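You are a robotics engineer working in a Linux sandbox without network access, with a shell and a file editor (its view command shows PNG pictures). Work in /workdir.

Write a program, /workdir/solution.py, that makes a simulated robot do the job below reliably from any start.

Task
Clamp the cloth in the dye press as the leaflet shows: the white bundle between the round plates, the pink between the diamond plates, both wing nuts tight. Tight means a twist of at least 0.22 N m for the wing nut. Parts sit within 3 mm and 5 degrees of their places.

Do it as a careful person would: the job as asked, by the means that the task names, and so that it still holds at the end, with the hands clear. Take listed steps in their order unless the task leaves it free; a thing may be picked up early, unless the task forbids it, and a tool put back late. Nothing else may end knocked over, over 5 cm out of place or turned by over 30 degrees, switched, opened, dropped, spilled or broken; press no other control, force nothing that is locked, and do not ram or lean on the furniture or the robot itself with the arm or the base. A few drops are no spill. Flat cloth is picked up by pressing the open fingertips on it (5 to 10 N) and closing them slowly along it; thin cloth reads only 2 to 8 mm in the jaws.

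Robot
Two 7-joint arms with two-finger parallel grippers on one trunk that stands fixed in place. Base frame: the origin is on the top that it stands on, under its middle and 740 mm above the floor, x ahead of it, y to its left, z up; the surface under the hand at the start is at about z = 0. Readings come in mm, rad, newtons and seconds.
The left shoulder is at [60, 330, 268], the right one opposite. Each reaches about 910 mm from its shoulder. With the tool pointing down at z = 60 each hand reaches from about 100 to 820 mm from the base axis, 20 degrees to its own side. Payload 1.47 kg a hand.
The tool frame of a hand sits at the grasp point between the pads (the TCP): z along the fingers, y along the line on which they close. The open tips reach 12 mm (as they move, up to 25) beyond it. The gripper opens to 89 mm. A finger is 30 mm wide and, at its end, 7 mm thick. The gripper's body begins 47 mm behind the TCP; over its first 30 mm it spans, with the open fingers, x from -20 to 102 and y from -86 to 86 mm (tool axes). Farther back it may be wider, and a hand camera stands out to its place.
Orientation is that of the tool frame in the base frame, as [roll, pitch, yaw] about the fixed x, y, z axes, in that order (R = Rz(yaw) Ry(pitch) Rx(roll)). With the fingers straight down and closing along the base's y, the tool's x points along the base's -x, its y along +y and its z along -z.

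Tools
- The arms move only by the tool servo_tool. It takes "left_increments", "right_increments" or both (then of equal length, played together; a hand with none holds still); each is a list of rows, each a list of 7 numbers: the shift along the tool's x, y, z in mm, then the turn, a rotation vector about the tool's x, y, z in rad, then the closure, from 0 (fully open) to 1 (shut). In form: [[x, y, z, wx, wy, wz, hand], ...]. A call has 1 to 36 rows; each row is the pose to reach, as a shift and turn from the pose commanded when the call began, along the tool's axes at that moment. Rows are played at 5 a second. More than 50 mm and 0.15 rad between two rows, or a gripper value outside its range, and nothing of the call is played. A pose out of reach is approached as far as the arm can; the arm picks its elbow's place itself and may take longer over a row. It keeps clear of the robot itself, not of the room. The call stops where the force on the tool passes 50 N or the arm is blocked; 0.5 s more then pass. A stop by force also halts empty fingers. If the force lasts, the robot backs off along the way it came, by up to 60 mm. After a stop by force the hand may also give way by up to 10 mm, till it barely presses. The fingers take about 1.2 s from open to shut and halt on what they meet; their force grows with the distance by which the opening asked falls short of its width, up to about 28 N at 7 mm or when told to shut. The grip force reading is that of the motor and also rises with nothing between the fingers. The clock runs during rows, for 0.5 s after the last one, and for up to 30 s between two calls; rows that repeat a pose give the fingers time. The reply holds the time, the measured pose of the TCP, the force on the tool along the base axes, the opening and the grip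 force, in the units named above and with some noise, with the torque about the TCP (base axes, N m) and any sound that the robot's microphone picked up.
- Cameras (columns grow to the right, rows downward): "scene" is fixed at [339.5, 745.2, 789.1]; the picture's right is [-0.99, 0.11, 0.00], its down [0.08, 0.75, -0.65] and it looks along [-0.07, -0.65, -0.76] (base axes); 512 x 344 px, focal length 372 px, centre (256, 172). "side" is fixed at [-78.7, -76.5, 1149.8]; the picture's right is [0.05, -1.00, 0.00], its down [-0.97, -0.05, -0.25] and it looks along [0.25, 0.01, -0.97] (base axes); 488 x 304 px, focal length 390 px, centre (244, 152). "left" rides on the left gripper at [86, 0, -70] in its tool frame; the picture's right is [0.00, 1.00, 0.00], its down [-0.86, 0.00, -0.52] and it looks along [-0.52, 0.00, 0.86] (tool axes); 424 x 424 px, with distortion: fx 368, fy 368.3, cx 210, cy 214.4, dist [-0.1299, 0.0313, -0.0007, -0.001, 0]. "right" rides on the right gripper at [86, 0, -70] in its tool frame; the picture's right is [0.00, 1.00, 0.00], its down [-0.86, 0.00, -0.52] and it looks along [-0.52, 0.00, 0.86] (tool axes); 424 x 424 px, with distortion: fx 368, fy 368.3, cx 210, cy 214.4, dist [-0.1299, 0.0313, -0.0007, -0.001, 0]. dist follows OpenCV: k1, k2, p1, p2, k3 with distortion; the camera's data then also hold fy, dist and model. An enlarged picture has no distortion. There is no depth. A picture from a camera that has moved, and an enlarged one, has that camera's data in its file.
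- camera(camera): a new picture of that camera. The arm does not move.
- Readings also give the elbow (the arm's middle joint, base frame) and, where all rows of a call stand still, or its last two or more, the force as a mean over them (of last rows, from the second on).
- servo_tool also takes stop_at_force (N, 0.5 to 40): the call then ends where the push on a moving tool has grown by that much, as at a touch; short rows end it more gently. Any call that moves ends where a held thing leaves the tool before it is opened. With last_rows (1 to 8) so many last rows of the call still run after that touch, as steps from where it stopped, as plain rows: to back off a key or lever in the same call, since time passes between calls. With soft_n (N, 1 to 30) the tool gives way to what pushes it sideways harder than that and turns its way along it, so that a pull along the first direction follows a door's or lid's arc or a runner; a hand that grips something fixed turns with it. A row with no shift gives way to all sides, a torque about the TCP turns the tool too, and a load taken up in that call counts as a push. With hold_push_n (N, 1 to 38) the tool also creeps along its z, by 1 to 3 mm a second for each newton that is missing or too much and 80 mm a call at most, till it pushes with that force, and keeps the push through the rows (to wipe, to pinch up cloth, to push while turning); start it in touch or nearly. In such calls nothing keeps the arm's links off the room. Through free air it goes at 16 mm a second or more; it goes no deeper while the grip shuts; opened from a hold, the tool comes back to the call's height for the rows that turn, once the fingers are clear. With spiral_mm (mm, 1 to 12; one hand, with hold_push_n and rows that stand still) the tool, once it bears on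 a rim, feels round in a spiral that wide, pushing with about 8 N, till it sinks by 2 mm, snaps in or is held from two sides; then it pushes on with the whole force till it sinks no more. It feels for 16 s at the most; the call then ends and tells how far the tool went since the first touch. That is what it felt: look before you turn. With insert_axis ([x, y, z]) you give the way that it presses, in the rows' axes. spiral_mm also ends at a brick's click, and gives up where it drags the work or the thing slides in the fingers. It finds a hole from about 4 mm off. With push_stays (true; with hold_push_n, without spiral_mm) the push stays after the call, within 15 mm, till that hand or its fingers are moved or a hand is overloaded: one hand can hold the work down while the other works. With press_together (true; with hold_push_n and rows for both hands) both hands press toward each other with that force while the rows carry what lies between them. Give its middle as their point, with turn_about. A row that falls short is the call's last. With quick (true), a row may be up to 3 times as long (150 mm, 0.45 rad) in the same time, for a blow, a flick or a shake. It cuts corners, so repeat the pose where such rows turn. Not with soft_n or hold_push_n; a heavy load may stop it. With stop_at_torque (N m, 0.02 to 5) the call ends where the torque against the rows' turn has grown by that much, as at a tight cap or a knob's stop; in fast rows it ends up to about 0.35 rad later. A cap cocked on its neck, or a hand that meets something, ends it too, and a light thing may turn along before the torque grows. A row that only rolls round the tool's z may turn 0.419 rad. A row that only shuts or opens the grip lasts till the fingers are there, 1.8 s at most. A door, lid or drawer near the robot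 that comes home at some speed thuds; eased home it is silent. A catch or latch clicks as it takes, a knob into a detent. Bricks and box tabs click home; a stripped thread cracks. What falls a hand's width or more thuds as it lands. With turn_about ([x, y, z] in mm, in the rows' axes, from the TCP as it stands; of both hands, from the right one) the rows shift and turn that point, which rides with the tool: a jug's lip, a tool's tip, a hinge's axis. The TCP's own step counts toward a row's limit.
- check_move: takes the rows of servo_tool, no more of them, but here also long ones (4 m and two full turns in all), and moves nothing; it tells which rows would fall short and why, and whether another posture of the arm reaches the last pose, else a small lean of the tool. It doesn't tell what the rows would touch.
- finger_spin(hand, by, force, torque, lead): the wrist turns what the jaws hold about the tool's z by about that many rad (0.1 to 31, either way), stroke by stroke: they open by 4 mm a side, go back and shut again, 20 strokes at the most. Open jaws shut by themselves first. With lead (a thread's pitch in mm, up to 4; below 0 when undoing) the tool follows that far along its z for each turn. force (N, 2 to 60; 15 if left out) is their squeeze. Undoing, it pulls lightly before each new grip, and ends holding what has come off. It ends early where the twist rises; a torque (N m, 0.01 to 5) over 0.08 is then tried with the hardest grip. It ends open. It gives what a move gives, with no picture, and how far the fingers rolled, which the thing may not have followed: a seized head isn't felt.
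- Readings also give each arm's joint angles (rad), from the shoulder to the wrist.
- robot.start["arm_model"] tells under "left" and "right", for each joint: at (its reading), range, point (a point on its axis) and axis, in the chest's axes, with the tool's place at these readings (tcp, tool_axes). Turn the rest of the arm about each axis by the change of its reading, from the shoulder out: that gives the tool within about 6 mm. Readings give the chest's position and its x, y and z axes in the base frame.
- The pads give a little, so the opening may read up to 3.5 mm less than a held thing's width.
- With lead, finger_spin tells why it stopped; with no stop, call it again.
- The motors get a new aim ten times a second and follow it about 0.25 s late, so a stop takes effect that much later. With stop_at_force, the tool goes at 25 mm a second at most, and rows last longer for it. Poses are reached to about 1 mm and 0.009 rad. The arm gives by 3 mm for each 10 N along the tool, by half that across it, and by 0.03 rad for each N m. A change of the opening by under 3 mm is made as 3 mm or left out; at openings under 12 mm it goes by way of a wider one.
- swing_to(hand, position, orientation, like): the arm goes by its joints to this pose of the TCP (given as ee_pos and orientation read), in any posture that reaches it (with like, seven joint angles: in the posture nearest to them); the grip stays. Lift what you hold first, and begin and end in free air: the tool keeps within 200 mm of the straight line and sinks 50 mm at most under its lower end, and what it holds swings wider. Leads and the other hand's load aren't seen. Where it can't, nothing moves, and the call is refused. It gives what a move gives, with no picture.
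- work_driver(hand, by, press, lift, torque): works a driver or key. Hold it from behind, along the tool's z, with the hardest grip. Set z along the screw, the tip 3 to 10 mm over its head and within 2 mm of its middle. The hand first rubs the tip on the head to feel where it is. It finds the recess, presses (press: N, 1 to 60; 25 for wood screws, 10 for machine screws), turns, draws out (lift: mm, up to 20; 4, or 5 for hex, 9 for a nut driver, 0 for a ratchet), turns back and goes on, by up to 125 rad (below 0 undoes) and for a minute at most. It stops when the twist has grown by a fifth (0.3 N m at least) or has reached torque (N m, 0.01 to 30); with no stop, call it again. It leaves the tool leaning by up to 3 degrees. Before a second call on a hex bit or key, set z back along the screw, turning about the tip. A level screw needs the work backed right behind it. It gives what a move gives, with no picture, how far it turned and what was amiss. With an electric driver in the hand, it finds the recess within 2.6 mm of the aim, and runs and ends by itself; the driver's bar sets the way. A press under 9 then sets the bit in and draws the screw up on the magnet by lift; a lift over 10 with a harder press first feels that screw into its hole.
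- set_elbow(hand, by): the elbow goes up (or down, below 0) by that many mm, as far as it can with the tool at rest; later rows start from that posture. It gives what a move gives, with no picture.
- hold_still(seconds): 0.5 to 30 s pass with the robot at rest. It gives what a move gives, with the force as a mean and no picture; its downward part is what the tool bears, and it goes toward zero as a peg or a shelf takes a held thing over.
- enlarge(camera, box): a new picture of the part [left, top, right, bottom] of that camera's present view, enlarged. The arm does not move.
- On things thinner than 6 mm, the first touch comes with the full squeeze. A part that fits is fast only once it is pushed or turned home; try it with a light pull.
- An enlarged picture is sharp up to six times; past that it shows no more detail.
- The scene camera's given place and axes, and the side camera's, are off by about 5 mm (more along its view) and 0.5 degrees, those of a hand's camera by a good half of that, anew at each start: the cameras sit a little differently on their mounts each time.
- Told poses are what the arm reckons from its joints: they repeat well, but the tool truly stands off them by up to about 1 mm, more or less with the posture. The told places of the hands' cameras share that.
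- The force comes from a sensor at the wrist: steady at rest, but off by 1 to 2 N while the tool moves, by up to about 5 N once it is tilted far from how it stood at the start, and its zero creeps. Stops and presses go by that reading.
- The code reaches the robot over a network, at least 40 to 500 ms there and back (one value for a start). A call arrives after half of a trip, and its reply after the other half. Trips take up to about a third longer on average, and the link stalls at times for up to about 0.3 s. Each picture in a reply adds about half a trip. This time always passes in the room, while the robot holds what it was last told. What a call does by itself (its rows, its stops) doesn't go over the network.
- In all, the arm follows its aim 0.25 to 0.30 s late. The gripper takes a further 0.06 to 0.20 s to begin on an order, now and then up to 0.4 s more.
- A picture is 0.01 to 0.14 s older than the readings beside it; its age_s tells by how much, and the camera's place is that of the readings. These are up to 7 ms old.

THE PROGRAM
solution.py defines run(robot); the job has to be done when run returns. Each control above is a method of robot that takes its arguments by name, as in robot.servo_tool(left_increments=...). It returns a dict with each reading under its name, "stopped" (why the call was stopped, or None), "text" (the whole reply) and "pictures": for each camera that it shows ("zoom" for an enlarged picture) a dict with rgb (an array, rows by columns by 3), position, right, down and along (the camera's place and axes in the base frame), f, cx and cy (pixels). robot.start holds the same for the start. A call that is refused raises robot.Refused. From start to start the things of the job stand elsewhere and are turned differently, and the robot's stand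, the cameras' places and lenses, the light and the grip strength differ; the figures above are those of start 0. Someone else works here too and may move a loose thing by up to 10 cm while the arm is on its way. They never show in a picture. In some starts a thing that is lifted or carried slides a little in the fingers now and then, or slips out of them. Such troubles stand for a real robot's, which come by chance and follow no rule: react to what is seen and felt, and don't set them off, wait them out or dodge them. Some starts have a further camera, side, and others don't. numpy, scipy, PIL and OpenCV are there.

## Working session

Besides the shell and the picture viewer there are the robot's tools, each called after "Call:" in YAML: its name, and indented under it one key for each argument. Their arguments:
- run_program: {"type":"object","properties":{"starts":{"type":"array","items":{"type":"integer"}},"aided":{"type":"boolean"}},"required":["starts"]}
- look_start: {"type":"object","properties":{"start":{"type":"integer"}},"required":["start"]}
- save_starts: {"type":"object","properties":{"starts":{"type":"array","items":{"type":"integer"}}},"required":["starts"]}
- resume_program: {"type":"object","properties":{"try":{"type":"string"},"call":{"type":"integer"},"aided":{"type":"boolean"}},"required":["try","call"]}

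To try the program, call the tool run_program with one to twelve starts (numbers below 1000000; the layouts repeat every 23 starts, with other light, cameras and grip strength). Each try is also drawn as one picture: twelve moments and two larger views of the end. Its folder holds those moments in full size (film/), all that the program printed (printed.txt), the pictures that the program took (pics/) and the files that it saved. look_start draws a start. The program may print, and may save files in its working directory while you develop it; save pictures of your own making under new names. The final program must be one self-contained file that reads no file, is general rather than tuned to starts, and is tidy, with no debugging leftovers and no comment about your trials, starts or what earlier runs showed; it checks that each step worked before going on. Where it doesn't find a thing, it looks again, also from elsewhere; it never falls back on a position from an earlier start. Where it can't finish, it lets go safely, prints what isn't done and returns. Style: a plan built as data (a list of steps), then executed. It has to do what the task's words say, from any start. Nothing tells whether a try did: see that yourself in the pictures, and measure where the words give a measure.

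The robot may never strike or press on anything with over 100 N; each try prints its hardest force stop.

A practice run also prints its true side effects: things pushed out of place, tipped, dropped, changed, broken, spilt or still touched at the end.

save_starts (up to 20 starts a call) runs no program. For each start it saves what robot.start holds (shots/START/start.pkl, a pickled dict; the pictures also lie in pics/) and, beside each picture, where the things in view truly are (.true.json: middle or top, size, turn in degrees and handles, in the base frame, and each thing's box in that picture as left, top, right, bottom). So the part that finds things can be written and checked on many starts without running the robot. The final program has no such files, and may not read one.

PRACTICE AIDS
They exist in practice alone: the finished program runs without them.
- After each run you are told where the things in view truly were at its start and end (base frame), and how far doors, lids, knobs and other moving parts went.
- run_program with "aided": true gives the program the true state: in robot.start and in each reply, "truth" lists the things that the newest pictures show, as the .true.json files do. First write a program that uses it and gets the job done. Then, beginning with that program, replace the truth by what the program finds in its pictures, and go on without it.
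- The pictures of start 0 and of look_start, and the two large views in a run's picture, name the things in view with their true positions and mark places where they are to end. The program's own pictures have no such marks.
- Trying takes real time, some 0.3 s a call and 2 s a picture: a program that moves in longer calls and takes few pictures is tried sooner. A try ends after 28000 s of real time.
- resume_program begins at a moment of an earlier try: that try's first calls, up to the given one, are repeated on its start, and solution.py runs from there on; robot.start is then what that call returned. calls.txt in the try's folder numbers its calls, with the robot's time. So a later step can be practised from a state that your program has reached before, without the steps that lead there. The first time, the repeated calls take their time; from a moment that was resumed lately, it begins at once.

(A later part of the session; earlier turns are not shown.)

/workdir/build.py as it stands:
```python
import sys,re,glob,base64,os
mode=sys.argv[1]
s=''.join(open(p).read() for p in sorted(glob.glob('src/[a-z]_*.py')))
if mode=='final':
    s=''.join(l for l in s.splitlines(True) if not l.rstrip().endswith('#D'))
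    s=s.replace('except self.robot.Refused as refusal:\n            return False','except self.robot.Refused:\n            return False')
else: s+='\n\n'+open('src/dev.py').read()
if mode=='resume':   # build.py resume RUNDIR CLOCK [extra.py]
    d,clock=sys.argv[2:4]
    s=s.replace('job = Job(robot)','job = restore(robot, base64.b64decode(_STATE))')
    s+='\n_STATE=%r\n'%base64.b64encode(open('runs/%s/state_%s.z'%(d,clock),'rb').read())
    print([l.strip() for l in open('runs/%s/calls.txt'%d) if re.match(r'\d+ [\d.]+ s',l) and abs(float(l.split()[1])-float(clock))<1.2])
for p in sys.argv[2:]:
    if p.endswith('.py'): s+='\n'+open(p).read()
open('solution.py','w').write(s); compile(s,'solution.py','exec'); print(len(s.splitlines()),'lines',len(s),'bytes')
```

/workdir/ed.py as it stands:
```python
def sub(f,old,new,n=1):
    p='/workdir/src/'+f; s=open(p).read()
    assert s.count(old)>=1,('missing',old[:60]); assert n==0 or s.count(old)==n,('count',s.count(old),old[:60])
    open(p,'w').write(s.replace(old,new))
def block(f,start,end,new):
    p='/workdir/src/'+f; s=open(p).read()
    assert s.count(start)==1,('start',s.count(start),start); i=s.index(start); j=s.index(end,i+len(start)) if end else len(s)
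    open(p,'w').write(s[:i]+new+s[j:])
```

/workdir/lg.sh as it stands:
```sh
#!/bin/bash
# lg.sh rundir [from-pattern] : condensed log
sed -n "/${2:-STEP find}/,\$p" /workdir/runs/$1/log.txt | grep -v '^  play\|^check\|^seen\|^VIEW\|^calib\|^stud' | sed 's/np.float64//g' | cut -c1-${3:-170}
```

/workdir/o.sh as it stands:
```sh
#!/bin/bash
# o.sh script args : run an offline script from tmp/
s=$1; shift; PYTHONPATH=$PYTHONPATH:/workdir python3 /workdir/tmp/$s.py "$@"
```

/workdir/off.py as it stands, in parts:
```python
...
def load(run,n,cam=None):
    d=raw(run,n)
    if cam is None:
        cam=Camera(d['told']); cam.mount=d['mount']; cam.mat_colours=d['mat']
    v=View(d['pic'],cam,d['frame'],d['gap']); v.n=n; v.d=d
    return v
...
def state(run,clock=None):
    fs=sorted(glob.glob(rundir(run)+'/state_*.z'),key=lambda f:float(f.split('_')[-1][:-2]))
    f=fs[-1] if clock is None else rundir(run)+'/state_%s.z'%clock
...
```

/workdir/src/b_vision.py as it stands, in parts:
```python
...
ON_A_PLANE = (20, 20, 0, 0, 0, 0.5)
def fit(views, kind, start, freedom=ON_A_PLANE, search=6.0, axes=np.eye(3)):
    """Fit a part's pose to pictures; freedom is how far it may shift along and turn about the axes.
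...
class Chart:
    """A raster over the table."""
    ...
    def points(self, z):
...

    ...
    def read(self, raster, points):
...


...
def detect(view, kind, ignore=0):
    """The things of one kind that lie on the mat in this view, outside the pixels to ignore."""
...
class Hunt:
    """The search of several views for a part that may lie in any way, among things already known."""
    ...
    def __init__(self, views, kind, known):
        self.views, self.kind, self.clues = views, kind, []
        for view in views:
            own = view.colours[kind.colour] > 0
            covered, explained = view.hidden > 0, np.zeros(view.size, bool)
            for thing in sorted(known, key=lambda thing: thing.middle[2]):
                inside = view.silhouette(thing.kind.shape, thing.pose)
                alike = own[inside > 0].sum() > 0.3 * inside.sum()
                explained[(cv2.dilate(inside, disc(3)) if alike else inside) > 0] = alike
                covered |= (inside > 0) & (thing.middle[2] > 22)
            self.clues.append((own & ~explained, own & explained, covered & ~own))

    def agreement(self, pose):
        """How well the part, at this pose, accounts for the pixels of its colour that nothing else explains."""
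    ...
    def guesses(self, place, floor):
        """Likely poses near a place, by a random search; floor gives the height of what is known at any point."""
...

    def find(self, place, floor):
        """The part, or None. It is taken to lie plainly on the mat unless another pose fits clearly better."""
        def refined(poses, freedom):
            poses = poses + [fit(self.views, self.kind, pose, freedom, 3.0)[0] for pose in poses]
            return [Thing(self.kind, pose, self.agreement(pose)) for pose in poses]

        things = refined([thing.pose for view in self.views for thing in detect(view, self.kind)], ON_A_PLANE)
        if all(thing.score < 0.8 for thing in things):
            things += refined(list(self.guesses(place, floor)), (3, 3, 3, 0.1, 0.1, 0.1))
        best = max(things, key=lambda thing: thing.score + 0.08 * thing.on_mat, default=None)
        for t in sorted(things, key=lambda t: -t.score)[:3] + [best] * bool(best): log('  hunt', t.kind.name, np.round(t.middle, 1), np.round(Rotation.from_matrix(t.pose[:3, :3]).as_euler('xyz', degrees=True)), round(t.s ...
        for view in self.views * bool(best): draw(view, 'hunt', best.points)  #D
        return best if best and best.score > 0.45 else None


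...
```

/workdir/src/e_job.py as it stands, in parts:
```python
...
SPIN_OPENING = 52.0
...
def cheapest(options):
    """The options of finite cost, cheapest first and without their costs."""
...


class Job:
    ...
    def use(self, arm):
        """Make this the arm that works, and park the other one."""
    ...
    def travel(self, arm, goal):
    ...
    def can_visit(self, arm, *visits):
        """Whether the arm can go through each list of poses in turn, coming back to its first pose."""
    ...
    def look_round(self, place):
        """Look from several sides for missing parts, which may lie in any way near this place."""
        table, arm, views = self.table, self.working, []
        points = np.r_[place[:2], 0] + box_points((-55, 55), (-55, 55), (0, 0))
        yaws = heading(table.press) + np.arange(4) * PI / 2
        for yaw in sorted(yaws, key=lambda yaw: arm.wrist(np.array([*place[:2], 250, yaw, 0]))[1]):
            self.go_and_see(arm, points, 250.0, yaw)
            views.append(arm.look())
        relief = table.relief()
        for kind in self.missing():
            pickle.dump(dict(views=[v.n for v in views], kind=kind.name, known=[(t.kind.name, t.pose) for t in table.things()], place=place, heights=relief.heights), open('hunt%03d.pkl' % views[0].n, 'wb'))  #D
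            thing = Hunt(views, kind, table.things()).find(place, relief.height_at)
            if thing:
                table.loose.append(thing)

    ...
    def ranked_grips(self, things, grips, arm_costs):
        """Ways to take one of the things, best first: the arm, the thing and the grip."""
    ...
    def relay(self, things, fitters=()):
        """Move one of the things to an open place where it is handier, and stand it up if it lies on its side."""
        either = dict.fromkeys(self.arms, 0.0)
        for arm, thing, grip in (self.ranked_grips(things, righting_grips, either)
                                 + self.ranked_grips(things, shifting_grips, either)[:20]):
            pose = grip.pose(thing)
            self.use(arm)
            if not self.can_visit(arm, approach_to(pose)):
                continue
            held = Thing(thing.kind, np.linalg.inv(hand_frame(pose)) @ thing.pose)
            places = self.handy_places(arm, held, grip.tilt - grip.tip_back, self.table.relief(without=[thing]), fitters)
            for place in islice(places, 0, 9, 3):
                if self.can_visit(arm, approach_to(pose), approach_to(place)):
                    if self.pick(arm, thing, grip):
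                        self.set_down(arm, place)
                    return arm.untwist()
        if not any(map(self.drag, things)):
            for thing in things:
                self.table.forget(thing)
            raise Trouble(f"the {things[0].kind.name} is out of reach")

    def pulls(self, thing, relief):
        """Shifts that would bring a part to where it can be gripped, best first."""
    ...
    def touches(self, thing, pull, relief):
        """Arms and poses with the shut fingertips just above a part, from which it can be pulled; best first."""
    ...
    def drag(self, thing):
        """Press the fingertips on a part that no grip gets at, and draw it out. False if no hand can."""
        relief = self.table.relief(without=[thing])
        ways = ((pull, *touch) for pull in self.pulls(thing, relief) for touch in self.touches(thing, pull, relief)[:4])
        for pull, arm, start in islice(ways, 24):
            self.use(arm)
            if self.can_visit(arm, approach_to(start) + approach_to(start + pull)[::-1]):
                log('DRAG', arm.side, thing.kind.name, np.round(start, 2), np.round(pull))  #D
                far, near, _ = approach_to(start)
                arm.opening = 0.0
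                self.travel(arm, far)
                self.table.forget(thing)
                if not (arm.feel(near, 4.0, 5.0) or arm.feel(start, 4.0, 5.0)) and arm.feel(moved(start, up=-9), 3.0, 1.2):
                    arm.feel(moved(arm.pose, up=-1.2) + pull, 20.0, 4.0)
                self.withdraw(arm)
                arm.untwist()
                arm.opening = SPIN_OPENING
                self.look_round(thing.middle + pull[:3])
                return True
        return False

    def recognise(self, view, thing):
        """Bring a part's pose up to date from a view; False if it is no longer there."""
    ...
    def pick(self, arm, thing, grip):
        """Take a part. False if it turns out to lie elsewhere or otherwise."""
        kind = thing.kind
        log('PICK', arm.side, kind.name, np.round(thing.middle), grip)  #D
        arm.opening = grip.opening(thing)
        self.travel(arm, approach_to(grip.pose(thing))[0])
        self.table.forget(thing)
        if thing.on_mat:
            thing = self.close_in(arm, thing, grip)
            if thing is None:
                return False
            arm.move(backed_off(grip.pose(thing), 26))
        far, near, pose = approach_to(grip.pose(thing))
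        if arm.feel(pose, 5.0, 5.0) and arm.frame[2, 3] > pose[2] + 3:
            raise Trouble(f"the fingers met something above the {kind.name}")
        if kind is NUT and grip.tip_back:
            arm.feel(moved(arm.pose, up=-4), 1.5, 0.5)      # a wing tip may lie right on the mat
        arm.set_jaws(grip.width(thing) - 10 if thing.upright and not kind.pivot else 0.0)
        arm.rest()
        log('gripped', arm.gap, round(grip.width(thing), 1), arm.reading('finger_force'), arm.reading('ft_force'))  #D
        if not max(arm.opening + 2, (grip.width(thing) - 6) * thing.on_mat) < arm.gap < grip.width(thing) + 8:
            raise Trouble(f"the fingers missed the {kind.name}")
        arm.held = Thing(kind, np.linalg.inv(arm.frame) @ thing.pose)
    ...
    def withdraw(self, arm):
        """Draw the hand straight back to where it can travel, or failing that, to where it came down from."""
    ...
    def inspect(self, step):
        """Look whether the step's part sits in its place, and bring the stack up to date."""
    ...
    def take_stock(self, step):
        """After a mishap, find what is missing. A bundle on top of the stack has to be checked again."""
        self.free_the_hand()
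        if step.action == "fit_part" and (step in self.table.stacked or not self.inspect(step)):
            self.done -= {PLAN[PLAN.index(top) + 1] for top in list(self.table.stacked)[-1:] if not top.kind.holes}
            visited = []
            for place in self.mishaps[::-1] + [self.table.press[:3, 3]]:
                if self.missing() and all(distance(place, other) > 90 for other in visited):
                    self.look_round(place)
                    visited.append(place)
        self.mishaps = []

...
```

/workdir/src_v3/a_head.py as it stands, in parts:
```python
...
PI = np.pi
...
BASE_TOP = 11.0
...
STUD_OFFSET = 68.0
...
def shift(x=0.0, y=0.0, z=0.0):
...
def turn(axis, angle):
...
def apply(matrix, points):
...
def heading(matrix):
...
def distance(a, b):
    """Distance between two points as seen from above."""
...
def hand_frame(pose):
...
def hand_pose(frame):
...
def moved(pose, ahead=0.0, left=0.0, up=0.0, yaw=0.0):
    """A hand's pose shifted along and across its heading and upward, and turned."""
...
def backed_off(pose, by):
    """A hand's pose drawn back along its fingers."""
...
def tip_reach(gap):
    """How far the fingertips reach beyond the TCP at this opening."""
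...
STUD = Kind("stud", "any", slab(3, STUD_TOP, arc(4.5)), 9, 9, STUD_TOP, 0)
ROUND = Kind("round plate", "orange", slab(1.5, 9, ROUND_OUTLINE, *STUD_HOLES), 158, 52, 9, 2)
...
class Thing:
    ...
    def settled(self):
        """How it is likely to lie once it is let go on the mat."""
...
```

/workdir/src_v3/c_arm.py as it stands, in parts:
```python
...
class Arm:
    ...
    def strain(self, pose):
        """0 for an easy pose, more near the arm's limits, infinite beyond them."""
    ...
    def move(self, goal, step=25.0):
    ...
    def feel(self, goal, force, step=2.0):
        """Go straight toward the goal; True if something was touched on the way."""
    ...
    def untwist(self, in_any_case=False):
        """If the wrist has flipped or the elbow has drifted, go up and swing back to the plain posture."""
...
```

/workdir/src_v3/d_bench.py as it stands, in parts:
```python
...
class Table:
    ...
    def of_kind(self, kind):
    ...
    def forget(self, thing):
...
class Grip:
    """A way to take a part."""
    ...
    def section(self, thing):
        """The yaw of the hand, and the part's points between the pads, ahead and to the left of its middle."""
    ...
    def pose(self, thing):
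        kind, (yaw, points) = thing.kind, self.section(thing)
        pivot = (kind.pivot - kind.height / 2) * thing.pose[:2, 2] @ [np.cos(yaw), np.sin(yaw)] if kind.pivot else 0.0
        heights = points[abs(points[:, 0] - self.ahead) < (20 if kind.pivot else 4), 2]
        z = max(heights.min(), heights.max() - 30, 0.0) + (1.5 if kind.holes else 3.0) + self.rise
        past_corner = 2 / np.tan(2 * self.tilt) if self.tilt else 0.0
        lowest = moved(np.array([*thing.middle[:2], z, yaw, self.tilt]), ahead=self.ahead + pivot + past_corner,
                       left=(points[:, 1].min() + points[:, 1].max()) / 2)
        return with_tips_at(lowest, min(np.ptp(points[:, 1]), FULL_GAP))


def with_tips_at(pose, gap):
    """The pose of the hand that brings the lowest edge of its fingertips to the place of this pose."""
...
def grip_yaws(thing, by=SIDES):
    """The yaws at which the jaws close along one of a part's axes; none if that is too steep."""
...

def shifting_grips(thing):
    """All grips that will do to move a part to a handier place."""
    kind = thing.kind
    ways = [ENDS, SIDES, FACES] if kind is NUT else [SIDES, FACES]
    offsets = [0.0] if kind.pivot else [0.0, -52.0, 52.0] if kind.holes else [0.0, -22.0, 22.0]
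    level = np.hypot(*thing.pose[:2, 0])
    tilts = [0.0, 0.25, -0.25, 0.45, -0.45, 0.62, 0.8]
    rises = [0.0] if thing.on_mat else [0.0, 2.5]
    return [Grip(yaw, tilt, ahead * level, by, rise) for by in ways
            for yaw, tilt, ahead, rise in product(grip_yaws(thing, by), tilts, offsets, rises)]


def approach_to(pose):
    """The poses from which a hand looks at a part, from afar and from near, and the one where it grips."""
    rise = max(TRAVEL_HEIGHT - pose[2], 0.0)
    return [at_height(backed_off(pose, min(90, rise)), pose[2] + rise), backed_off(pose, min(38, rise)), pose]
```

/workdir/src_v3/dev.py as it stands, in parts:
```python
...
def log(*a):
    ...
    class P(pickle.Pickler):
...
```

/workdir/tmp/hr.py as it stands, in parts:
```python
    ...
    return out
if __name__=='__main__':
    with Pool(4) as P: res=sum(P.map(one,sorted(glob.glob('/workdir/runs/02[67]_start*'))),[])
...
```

```bash
cd /workdir && cat > tmp/e1.py <<'E'
from ed import *
sub('b_vision.py','''        self.views, self.kind, self.clues = views, kind, []
''','''        self.views, self.kind, self.clues = views, kind, []
        self.studs = [thing.middle for thing in known if thing.kind is STUD]
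''')
block('b_vision.py','''    def find(self, place, floor):''','''        for t in sorted(things''','''    def refined(self, poses, freedom, search=3.0):
        poses = poses + [fit(self.views, self.kind, pose, freedom, search)[0] for pose in poses]
        return [Thing(self.kind, pose, self.agreement(pose)) for pose in poses]

    def could_lie(self, thing, floor):
        """Whether a part may be like this: on the mat only where that is free, high up only on the press."""
        if thing.on_mat:
            return np.mean(floor(thing.points) == BASE_TOP) < 0.3
        return thing.points[:, 2].min() < 25 or any(distance(thing.middle, stud) < 90 for stud in self.studs)

    def find(self, place, floor):
        """The part, or None. It is taken to lie plainly on the mat unless another pose fits clearly better."""
        things = self.refined([thing.pose for view in self.views for thing in detect(view, self.kind)], ON_A_PLANE)
        if all(thing.score < 0.8 or not self.could_lie(thing, floor) for thing in things):
            things += self.refined(list(self.guesses(place, floor)), (3, 3, 3, 0.1, 0.1, 0.1))
            unrolled = [shift(*thing.middle) @ turn("z", heading(thing.pose)) @ turn("y", -np.arcsin(thing.pose[2, 0]))
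                        @ shift(z=-self.kind.height / 2) for thing in sorted(things, key=lambda thing: -thing.score)[:12:2]]
            things += self.refined(unrolled, (10, 10, 10, 0.1, 0.1, 0.1), 8.0)
        things = [thing for thing in things if self.could_lie(thing, floor)]
        best = max(things, key=lambda thing: thing.score + 0.08 * thing.on_mat, default=None)
''')
sub('d_bench.py','''def shifting_grips(thing):''','''def levelling_grips(thing):
    """Grips with which a plate that leans, or hangs on the studs, is brought level before it is lifted."""
    if thing.kind.holes < 2 or abs(thing.pose[2, 1]) > 0.4:
        return []
    slopes = [(yaw, np.arctan(thing.pose[2, 0] / (thing.pose[:3, 0] @ turn("z", yaw)[:3, 0]))) for yaw in grip_yaws(thing)]
    return [Grip(yaw, slope, rise=1.0, tip_back=slope) for yaw, slope in slopes if 0.06 < abs(slope) < 0.8]


def shifting_grips(thing):''')
sub('d_bench.py','''        past_corner = 2 / np.tan(2 * self.tilt) if self.tilt else 0.0
''','''        if self.tip_back and not kind.pivot:
            return backed_off(np.array([*thing.middle, yaw, self.tilt]), tip_reach(kind.width) - kind.height / 2 + 1.5)
        past_corner = 2 / np.tan(2 * self.tilt) if self.tilt else 0.0
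''')
sub('d_bench.py','Grip(yaw, slope, rise=1.0, tip_back=slope)','Grip(yaw, slope, tip_back=slope)')
sub('d_bench.py','''        if self.tip_back and not kind.pivot:
            return backed_off(np.array([*thing.middle, yaw, self.tilt]), tip_reach(kind.width) - kind.height / 2 + 1.5)
''','')
sub('d_bench.py','''        kind, (yaw, points) = thing.kind, self.section(thing)
''','''        kind, (yaw, points) = thing.kind, self.section(thing)
        if self.tip_back and not kind.pivot:    # square to a sloping plate
            return backed_off(np.array([*thing.middle, yaw, self.tilt]), tip_reach(kind.width) - kind.height / 2)
''')
sub('d_bench.py','''def approach_to(pose):''','''def levelled(pose, held):
    """The upright pose of a tilted hand that lifts the lower end of a held plate to the height of the other."""
    low = held.middle - [np.sign(pose[4]) * STUD_OFFSET, 0, 0]
    upright = hand_pose(hand_frame(pose) @ shift(*low) @ turn("y", -pose[4]) @ shift(*-low))
    return moved(upright, up=2 * STUD_OFFSET * abs(np.sin(pose[4])))


def approach_to(pose):''')
sub('e_job.py','''        for arm, thing, grip in (self.ranked_grips(things, righting_grips, either)
''','''        for arm, thing, grip in (self.ranked_grips(things, righting_grips, either)
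                                 + self.ranked_grips(things, levelling_grips, either)
''')
sub('e_job.py','''        if thing.on_mat:
            arm.move(near, 13.0)
            arm.move(far, 30.0)
        elif arm.feel(moved(far, up=max(pose[2] - 90, 0) + 20), 8.0, 5.0):
''','''        if thing.on_mat:
            arm.move(near, 13.0)
            arm.move(far, 30.0)
            return True
        if grip.tip_back:
            arm.feel(levelled(arm.pose, arm.held), 8.0, 2.0)
        if arm.feel(moved(approach_to(arm.pose)[0], up=max(pose[2] - 90, 0) + 20), 8.0, 5.0):
''')
sub('e_job.py','''        table, arm, views = self.table, self.working, []
''','''        table, arm, views = self.table, self.working, []
        arm.opening = max(arm.opening, SPIN_OPENING)
''')
sub('e_job.py','''                arm.opening = SPIN_OPENING
                self.look_round''','''                self.look_round''')
sub('e_job.py','''        if step.action == "fit_part" and (step in self.table.stacked or not self.inspect(step)):
''','''        if step.action == "fit_part" and step not in self.table.stacked:
            with suppress(Trouble):     # a fallen part may hide the studs
                self.inspect(step)
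        if step.action == "fit_part" and step not in self.done:
''')
E
PYTHONPATH=. python3 tmp/e1.py && python3 build.py dev && cat > tmp/hu.py <<'E'
from off import *
import sys,time
from multiprocessing import Pool
S.draw=lambda *a:None; S.log=lambda *a:None
def one(f):
    d=f.split('/')[-2]; r,s=int(d[:3]),int(d.split('start')[-1])
    h=pickle.load(open(f,'rb')); K={k.name:k for k in S._KINDS+[STUD]}
    views=[load((r,s),n) for n in h['views']]
    ch=Chart(4); t0=time.process_time()
    t=Hunt(views,K[h['kind']],[Thing(K[n],p) for n,p in h['known']]).find(h['place'],lambda p:ch.read(h['heights'],p))
    return (d,f[-7:-4],h['kind'],t and (np.round(t.middle,1),np.round(Rotation.from_matrix(t.pose[:3,:3]).as_euler('xyz',degrees=True)),round(float(t.score),2),bool(t.on_mat)),round(time.process_time()-t0))
if __name__=='__main__':
    fs=sum([sorted(glob.glob('/workdir/runs/%s/hunt*.pkl'%a)) for a in sys.argv[1:]],[])
    with Pool(4) as P:
        for x in P.map(one,fs): print(str(x).replace('array',''))
E
OMP_NUM_THREADS=1 ./o.sh hu 027_start61 027_start54 026_start42 027_start58 026_start41
```

```text
2244 lines 114505 bytes
('027_start61', '017', 'round plate', (([168.7,  88.1,  15.8]), ([  0.,  -0., 117.]), 0.81, False), 3)
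('027_start61', '037', 'round plate', (([168.7,  87.6,  20.3]), ([-20.,   1., 117.]), 0.64, False), 3)
('027_start61', '043', 'round plate', (([187.8,  79.8, 105.3]), ([-16., -14., -94.]), 0.73, False), 3)
('027_start61', '053', 'round plate', (([186.6,  80. , 105.4]), ([11., 14., 87.]), 0.74, False), 3)
('027_start61', '065', 'round plate', (([188. ,  80. , 105.1]), ([10., 13., 88.]), 0.67, False), 3)
('027_start54', '015', 'round plate', (([295.6, 270.8,   4.5]), ([ 0.,  0., 75.]), 0.9, True), 1)
('027_start54', '030', 'round plate', (([166.3, 286.3,   4.5]), ([ 0.,  0., 87.]), 0.9, True), 1)
('027_start54', '034', 'round plate', (([168. , 285.3,   4.5]), ([ 0.,  0., 88.]), 0.9, True), 1)
('027_start54', '038', 'round plate', (([170.1, 283. ,   4.5]), ([ 0.,  0., 88.]), 0.91, True), 1)
('027_start54', '045', 'round plate', (([170.1, 283.2,   4.5]), ([ 0.,  0., 88.]), 0.89, True), 1)
('027_start54', '050', 'round plate', (([172.8, 280.5,   4.5]), ([ 0.,  0., 90.]), 0.9, True), 1)
('027_start54', '057', 'round plate', (([171.9, 260. ,   4.5]), ([ 0.,  0., 89.]), 0.9, True), 1)
('026_start42', '019', 'white bundle', (([242.2, 133.5,   9. ]), ([ 0.,  0., 66.]), 0.97, True), 1)
('026_start42', '031', 'round plate', (([ 351.4, -211.9,    4.5]), ([ 0.,  0., 57.]), 0.87, True), 1)
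('026_start42', '044', 'diamond plate', (([ 277.2, -417.6,    4.5]), ([ 0.,  0., 74.]), 0.94, True), 1)
('026_start42', '077', 'washer', (([317.3, -46.2,   4. ]), ([ 0.,  0., 45.]), 0.73, True), 4)
('027_start58', '049', 'washer', (([ 81.7, -34.8,   5.1]), ([-3., -1., 67.]), 0.8, True), 4)
('027_start58', '055', 'washer', (([  42.2, -104. ,    6.5]), ([ 0., -3., 92.]), 0.72, True), 5)
('026_start41', '036', 'round plate', (([382.5, 193. ,   4.5]), ([ 0.,  0., 78.]), 0.89, True), 1)
('026_start41', '079', 'wing nut', (([312.1, -49. ,  11.6]), ([  -1.,   -0., -145.]), 0.8, True), 6)
('026_start41', '090', 'wing nut', (([387. ,  -2.9,   8. ]), ([90., 18., 62.]), 0.87, True), 3)
```

```bash
cd /workdir && cat > tmp/e1.py <<'E'
from ed import *
sub('b_vision.py','''        return best if best and best.score > 0.45 else None
''','''        if best is None or best.score < 0.45:
            return None
        return Thing(self.kind, best.settled().pose, best.score) if best.on_mat and best.upright else best
''')
E
PYTHONPATH=. python3 tmp/e1.py; ./lg.sh 027_start54 "STEP second round" 140 | grep -v "hunt" | head -24;  sed -n '/STEP second round plate 0/,/STEP first diamond/p' runs/027_start54/log.txt | grep "stopped in" | sed 's/ q \[[^]]*\]//' | cut -c1-210 | head -8
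```

```text
STEP second round plate 0 264.6 28 22:13:24
DRAG left round plate [168.43 243.26  41.05   0.52   0.8 ] [ 74. -43.   0.   0.   0.]
DRAG left round plate [169.74 242.26  41.05   0.52   0.8 ] [ 74. -43.   0.   0.   0.]
DRAG left round plate [171.77 241.24  41.05   0.52   0.8 ] [ 74. -43.   0.   0.   0.]
PICK left round plate [170. 283.   4.] Grip(yaw=(4.685913573987498), tilt=0.62, ahead=(0.0), by=1, rise=0.0, tip_back=0.0)
recognise round plate [170.03 282.44   0.  ] [ 0.21 -0.21  0.  ] 88.3 0.96 0.99
TROUBLE the fingers met something above the round plate
STEP second round plate 1 418.9 37 22:15:51
PRESS left 155.35 67.75 108.01 135.81
INPLACE second round plate [-3.37 -3.07  0.  ] 0.4 0.34
STEP centre the white bundle 0 451.4 39 22:16:22
PRESS left 155.25 67.95 108.08 135.84
INPLACE white bundle [ 0.62 -0.12  0.  ] -0.2 1.71
STEP second round plate 0 457.1 39 22:16:27
DRAG left round plate [174.53 239.17  41.05   0.52   0.8 ] [ 74. -43.   0.   0.   0.]
PICK left round plate [173. 280.   4.] Grip(yaw=(1.5642326595520921), tilt=-0.45, ahead=(-51.99999999999999), by=1, rise=0.0, tip_back=0.0)
recognise round plate [173.3 280.7   0. ] [0.02 0.26 0.  ] 89.4 0.81 0.85
gripped 24.1 24.0 28.3 [ 0.4 -0.1  0. ]
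TROUBLE the round plate slipped out of the fingers
STEP second round plate 1 526.2 44 22:17:37
PRESS left 156.6 68.2 108.33 136.09
INPLACE second round plate [1.44 3.69 0.  ] -0.4 0.48
STEP centre the white bundle 0 553.7 46 22:18:07
PRESS left 155.48 67.78 108.04 136.03
  play l 279.9 8 [168.43 243.26  32.05   0.52   0.8 ] err [-0.2 -0.5  4.8] F [ 0.3  0.9 -0.6] M [-0.13  0.02  0.03] gap 0.0 {'stop_at_force': 3.0} stopped in row 6 (left hand): the force on the tool changed by 
  play l 329.4 8 [169.74 242.26  32.05   0.52   0.8 ] err [0.4 0.1 4.5] F [ 0.1  0.5 -0.2] M [-0.09  0.01  0.  ] gap 0.0 {'stop_at_force': 3.0} stopped in row 5 (left hand): the force on the tool changed by as 
  play l 378.6 8 [171.77 241.24  32.05   0.52   0.8 ] err [-0.1  0.4  4.8] F [ 0.2  0.5 -0.1] M [-0.07 -0.02  0.  ] gap 0.0 {'stop_at_force': 3.0} stopped in row 7 (left hand): the force on the tool changed by 
  play l 476.9 8 [174.53 239.17  32.05   0.52   0.8 ] err [0.1 0.1 4.5] F [ 0.5  0.6 -0.4] M [-0.08  0.03 -0.01] gap 0.0 {'stop_at_force': 3.0} stopped in row 7 (left hand): the force on the tool changed by as 
  play l 526.2 4 [172.4  191.04 168.     1.56  -0.45] err [  0.6  21.2 -96.2] F [ 0.3 -0.1 -0.3] M [0.01 0.07 0.01] gap 0.0  stopped in row 1 (left hand): the held thing left the tool; the commanded pose is now
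  play l 589.7 9 [360.   221.16  22.84   1.57   0.62] err [ 1.4 -0.5  6.4] F [ 0.4 -0.1  0.3] M [ 0.02  0.01 -0.03] gap 52.2 {'stop_at_force': 2.5} stopped in row 6 (left hand): the force on the tool changed by
  play l 635.0 8 [157.83  64.46  58.38   1.89  -0.  ] err [0.2 0.  4.9] F [0.7 0.  0.7] M [0.   0.07 0.02] gap 52.2 {'stop_at_force': 4.0} stopped in row 7 (left hand): the force on the tool changed by as much 
```

```bash
cd /workdir && sed -n '/STEP second round plate 0 264/,/^PICK/p' runs/027_start54/log.txt | grep "^check\|^DRAG" | cut -c1-200 | head -9; sed -n '/STEP second round plate 0 264/,/^PICK/p' runs/027_start54/log.txt | grep "'stop_at_force': 20" | sed 's/ q \[[^]]*\]//' | cut -c1-150; grep -B3 "met something" runs/027_start54/log.txt | cut -c1-190; python3 build.py dev; cat > tmp/g1.py <<'E'
from off import *
S.log=lambda *a:None
j=state((27,54),'264.6')
for t in j.table.of_kind(ROUND):
    print(t.middle,np.degrees(heading(t.pose)))
    for a,_,g in j.ranked_grips([t],shifting_grips,dict.fromkeys(j.arms,0.)): print(a.side,np.round([g.yaw,g.tilt,g.ahead],2),[round(a.strain(p),2) for p in approach_to(g.pose(t))])
E
./o.sh g1
```

```text
check left [171.76 410.76 168.     1.52   0.8 ] left hand would fall short: row 17, 18, 19, 20 (row 17: the arm would meet the robot's body; short by 44.0 mm and 0.0 rad; another posture of the arm 
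check left [224.34 275.54 168.     0.52   0.8 ] every row is in reach
DRAG left round plate [168.43 243.26  41.05   0.52   0.8 ] [ 74. -43.   0.   0.   0.]
check left [224.34 275.54 168.     0.52   0.8 ] every row is in reach
check left [208.   234.73 250.     0.32   0.  ] every row is in reach
check left [261.74 174.41 250.     1.89   0.  ] every row is in reach
check left [309.16 267.71 250.     3.46   0.  ] every row is in reach
check left [228.76 275.58 250.     5.03   0.  ] every row is in reach
check left [172.41 409.8  168.     1.52   0.8 ] left hand would fall short: row 19, 20, 21 (row 19: the arm would meet the robot's body; short by 37.0 mm and 0.0 rad; another posture of the arm reac
  play l 285.0 22 [241.81 200.3   35.7    0.52   0.8 ] err [-0.2  0.1  0.3] F [ 0.   1.  -0.7] M [-0.14  0.01  0.05] gap 0.0 {'stop_at_force': 20.0}  
  play l 334.5 22 [243.71 199.9   35.4    0.52   0.8 ] err [-0.1 -0.2  0.3] F [ 0.2  0.6 -0.6] M [-0.1   0.02  0.01] gap 0.0 {'stop_at_force': 20.0}  
  play l 383.7 22 [245.31 199.1   35.7    0.52   0.8 ] err [ 0.5 -0.3  0.2] F [ 0.   0.7 -0.5] M [-0.12  0.    0.02] gap 0.0 {'stop_at_force': 20.0}  
recognise round plate [170.03 282.44   0.  ] [ 0.21 -0.21  0.  ] 88.3 0.96 0.99
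  play l 416.3 1 [169.56 266.18  50.     4.68   0.62] err [-0.4 -2.5  3.4] F [-0.1  0.   0.1] M [-0.05  0.03 -0.03] gap 64.4 q [ 0.7 -0.   1.   2.6]   left hand out of reach, approached as f
  play l 417.2 6 [170.   281.28  28.84   4.68   0.62] err [ -1.  -17.4  23.5] F [0.1 0.  0.1] M [-0.04  0.05 -0.02] gap 64.4 q [ 0.7 -0.   1.   2.6] {'stop_at_force': 5.0}  left hand out of 
TROUBLE the fingers met something above the round plate
2246 lines 114622 bytes
[165.19398858 287.27067668   4.5       ] 86.95865987051938
left [ 1.52  0.8  52.  ] [np.float64(0.48), np.float64(0.96), np.float64(1.48)]
```

```bash
cd /workdir && cat > tmp/e1.py <<'E'
from ed import *
block('e_job.py','    def touches(self, thing, pull, relief):','    def recognise(self','''    def touches(self, thing, pull, relief):
        """Ways to pull a part with the shut fingertips, pressed on it or held behind it; best first.

        Each is an arm, its pose just above the touch, and by how much it rises from the touch.
        """
        kind, way, options, full_relief = thing.kind, pull[:3] / np.linalg.norm(pull), [], self.table.relief()
        vain_tries = sum(distance(spot, thing.middle) < 10 for spot in self.spots_tried)
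        rather_press = (vain_tries + bool(kind.pivot)) % 2
        for along in (0.0,) if kind.pivot else (-0.38, 0.0, 0.38):
            spot = apply(thing.pose, [along * kind.length, 0, kind.height / 2]) * [1, 1, 0]
            near = thing.points[np.linalg.norm(thing.points[:, :2] - spot[:2], axis=1) < kind.width * 0.6]
            on_top, behind = spot + [0, 0, near[:, 2].max()], spot + way * (((near - spot) @ way).min() - 22)
            for (tips, rise, dislike), arm, yaw, tilt in product(((on_top, -1.2, 1), (behind, 2.0, 2 * rather_press)),
                                                                 self.arms, np.arange(0, 2 * PI, PI / 6), (0, 0.45, 0.8)):
                start = with_tips_at(np.array([*tips + [0, 0, 4], yaw, tilt]), 0.0)
                cost = self.cost(arm, approach_to(start), 0.0, full_relief)
                if cost < np.inf:
                    cost = max(cost, self.cost(arm, [start + pull / 2] + approach_to(start + pull), 0.0, relief))
                    cost += 2 * dislike + abs(along) + tilt + max(170 - distance(start, arm.shoulder), 0) / 30
                    options.append((cost, arm, start, rise))
        return cheapest(options)

    def drag(self, thing):
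        """Draw out a part that no grip gets at. False if no hand can."""
        relief = self.table.relief(without=[thing])
        ways = ((pull, *touch) for pull in self.pulls(thing, relief) for touch in self.touches(thing, pull, relief)[:8:2])
        for pull, arm, start, rise in islice(ways, 32):
            self.use(arm)
            if self.can_visit(arm, approach_to(start) + approach_to(start + pull)[::-1]):
                log('DRAG', arm.side, thing.kind.name, np.round(start, 2), np.round(pull), rise)  #D
                far, near, _ = approach_to(start)
                arm.opening = 0.0
                self.travel(arm, far)
                self.table.forget(thing)
                self.spots_tried.append(thing.middle)
                if not (arm.feel(near, 4.0, 5.0) or arm.feel(start, 4.0, 5.0)) and arm.feel(moved(start, up=-9), 3.0, 1.2):
                    arm.feel(moved(arm.pose, up=rise) + pull, 14.0, 4.0)
                self.withdraw(arm)
                arm.untwist()
                self.look_round(thing.middle + pull[:3])
                return True
        return False

''')
E
PYTHONPATH=. python3 tmp/e1.py; python3 build.py dev; cat >> tmp/g1.py <<'E'
import time;t0=time.time()
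r=j.table.relief(without=[t])
for p in j.pulls(t,r)[:4]:
    print(np.round(p),[(a.side,np.round(s,1).tolist(),k) for a,s,k in j.touches(t,p,r)[:8:2]])
print(time.time()-t0)
E
./o.sh g1; python3 build.py resume 027_start54 264.6
```

```text
2257 lines 115386 bytes
[165.19398858 287.27067668   4.5       ] 86.95865987051938
left [ 1.52  0.8  52.  ] [np.float64(0.48), np.float64(0.96), np.float64(1.48)]
[ 74. -43.   0.   0.   0.] [('left', [167.8, 230.6, 41.1, 0.5, 0.8], -1.2), ('left', [128.3, 253.4, 32.1, 0.5, 0.8], 2.0), ('left', [158.6, 227.3, 41.6, -0.0, 0.4], -1.2), ('left', [141.6, 362.7, 32.1, -0.5, 0.8], 2.0)]
[85.  0.  0.  0.  0.] [('left', [133.4, 230.6, 32.1, 0.5, 0.8], 2.0), ('left', [167.8, 230.6, 41.1, 0.5, 0.8], -1.2), ('left', [158.6, 227.3, 41.6, -0.0, 0.4], -1.2), ('left', [168.5, 293.0, 41.1, 1.0, 0.8], -1.2)]
[ 42. -74.   0.   0.   0.] [('left', [167.8, 230.6, 41.1, 0.5, 0.8], -1.2), ('left', [148.1, 389.0, 32.1, 1.6, 0.8], 2.0), ('left', [168.6, 227.3, 41.1, -0.0, 0.8], -1.2), ('left', [153.8, 379.1, 32.1, -0.5, 0.8], 2.0)]
[74. 42.  0.  0.  0.] [('left', [134.6, 211.5, 32.1, 0.5, 0.8], 2.0), ('left', [167.8, 230.6, 41.1, 0.5, 0.8], -1.2), ('left', [158.6, 227.3, 41.6, -0.0, 0.4], -1.2), ('left', [168.5, 293.0, 41.1, 1.0, 0.8], -1.2)]
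0.6912446022033691
['179 264.6 s hold_still', '180 264.7 s enlarge', '181 265.3 s check_move']
2259 lines 859000 bytes
```

```bash
cd /workdir; ls; wc -l src/*.py; ls runs | tail -30
```

```text
build.py
cal0.py
cal1.py
col.py
dump.py
ed.py
lg.sh
lib0.py
m.py
meas.py
mont.py
my
o.sh
off.py
pics
pl.sh
runs
shots
solution.py
src
src_v1
src_v2
src_v3
start0
t0.py
tmp
   255 src/a_head.py
   528 src/b_vision.py
   223 src/c_arm.py
   260 src/d_bench.py
    41 src/dev.py
   948 src/e_job.py
    11 src/t1.py
  2266 total
024_start16
024_start17
024_start21
024_start5
024_start8
025_start13
026_start40
026_start41
026_start42
026_start43
026_start44
026_start45
026_start46
026_start47
026_start48
026_start49
026_start50
026_start53
027_start54
027_start55
027_start56
027_start57
027_start58
027_start59
027_start60
027_start61
027_start62
027_start68
027_start74
027_start75
```

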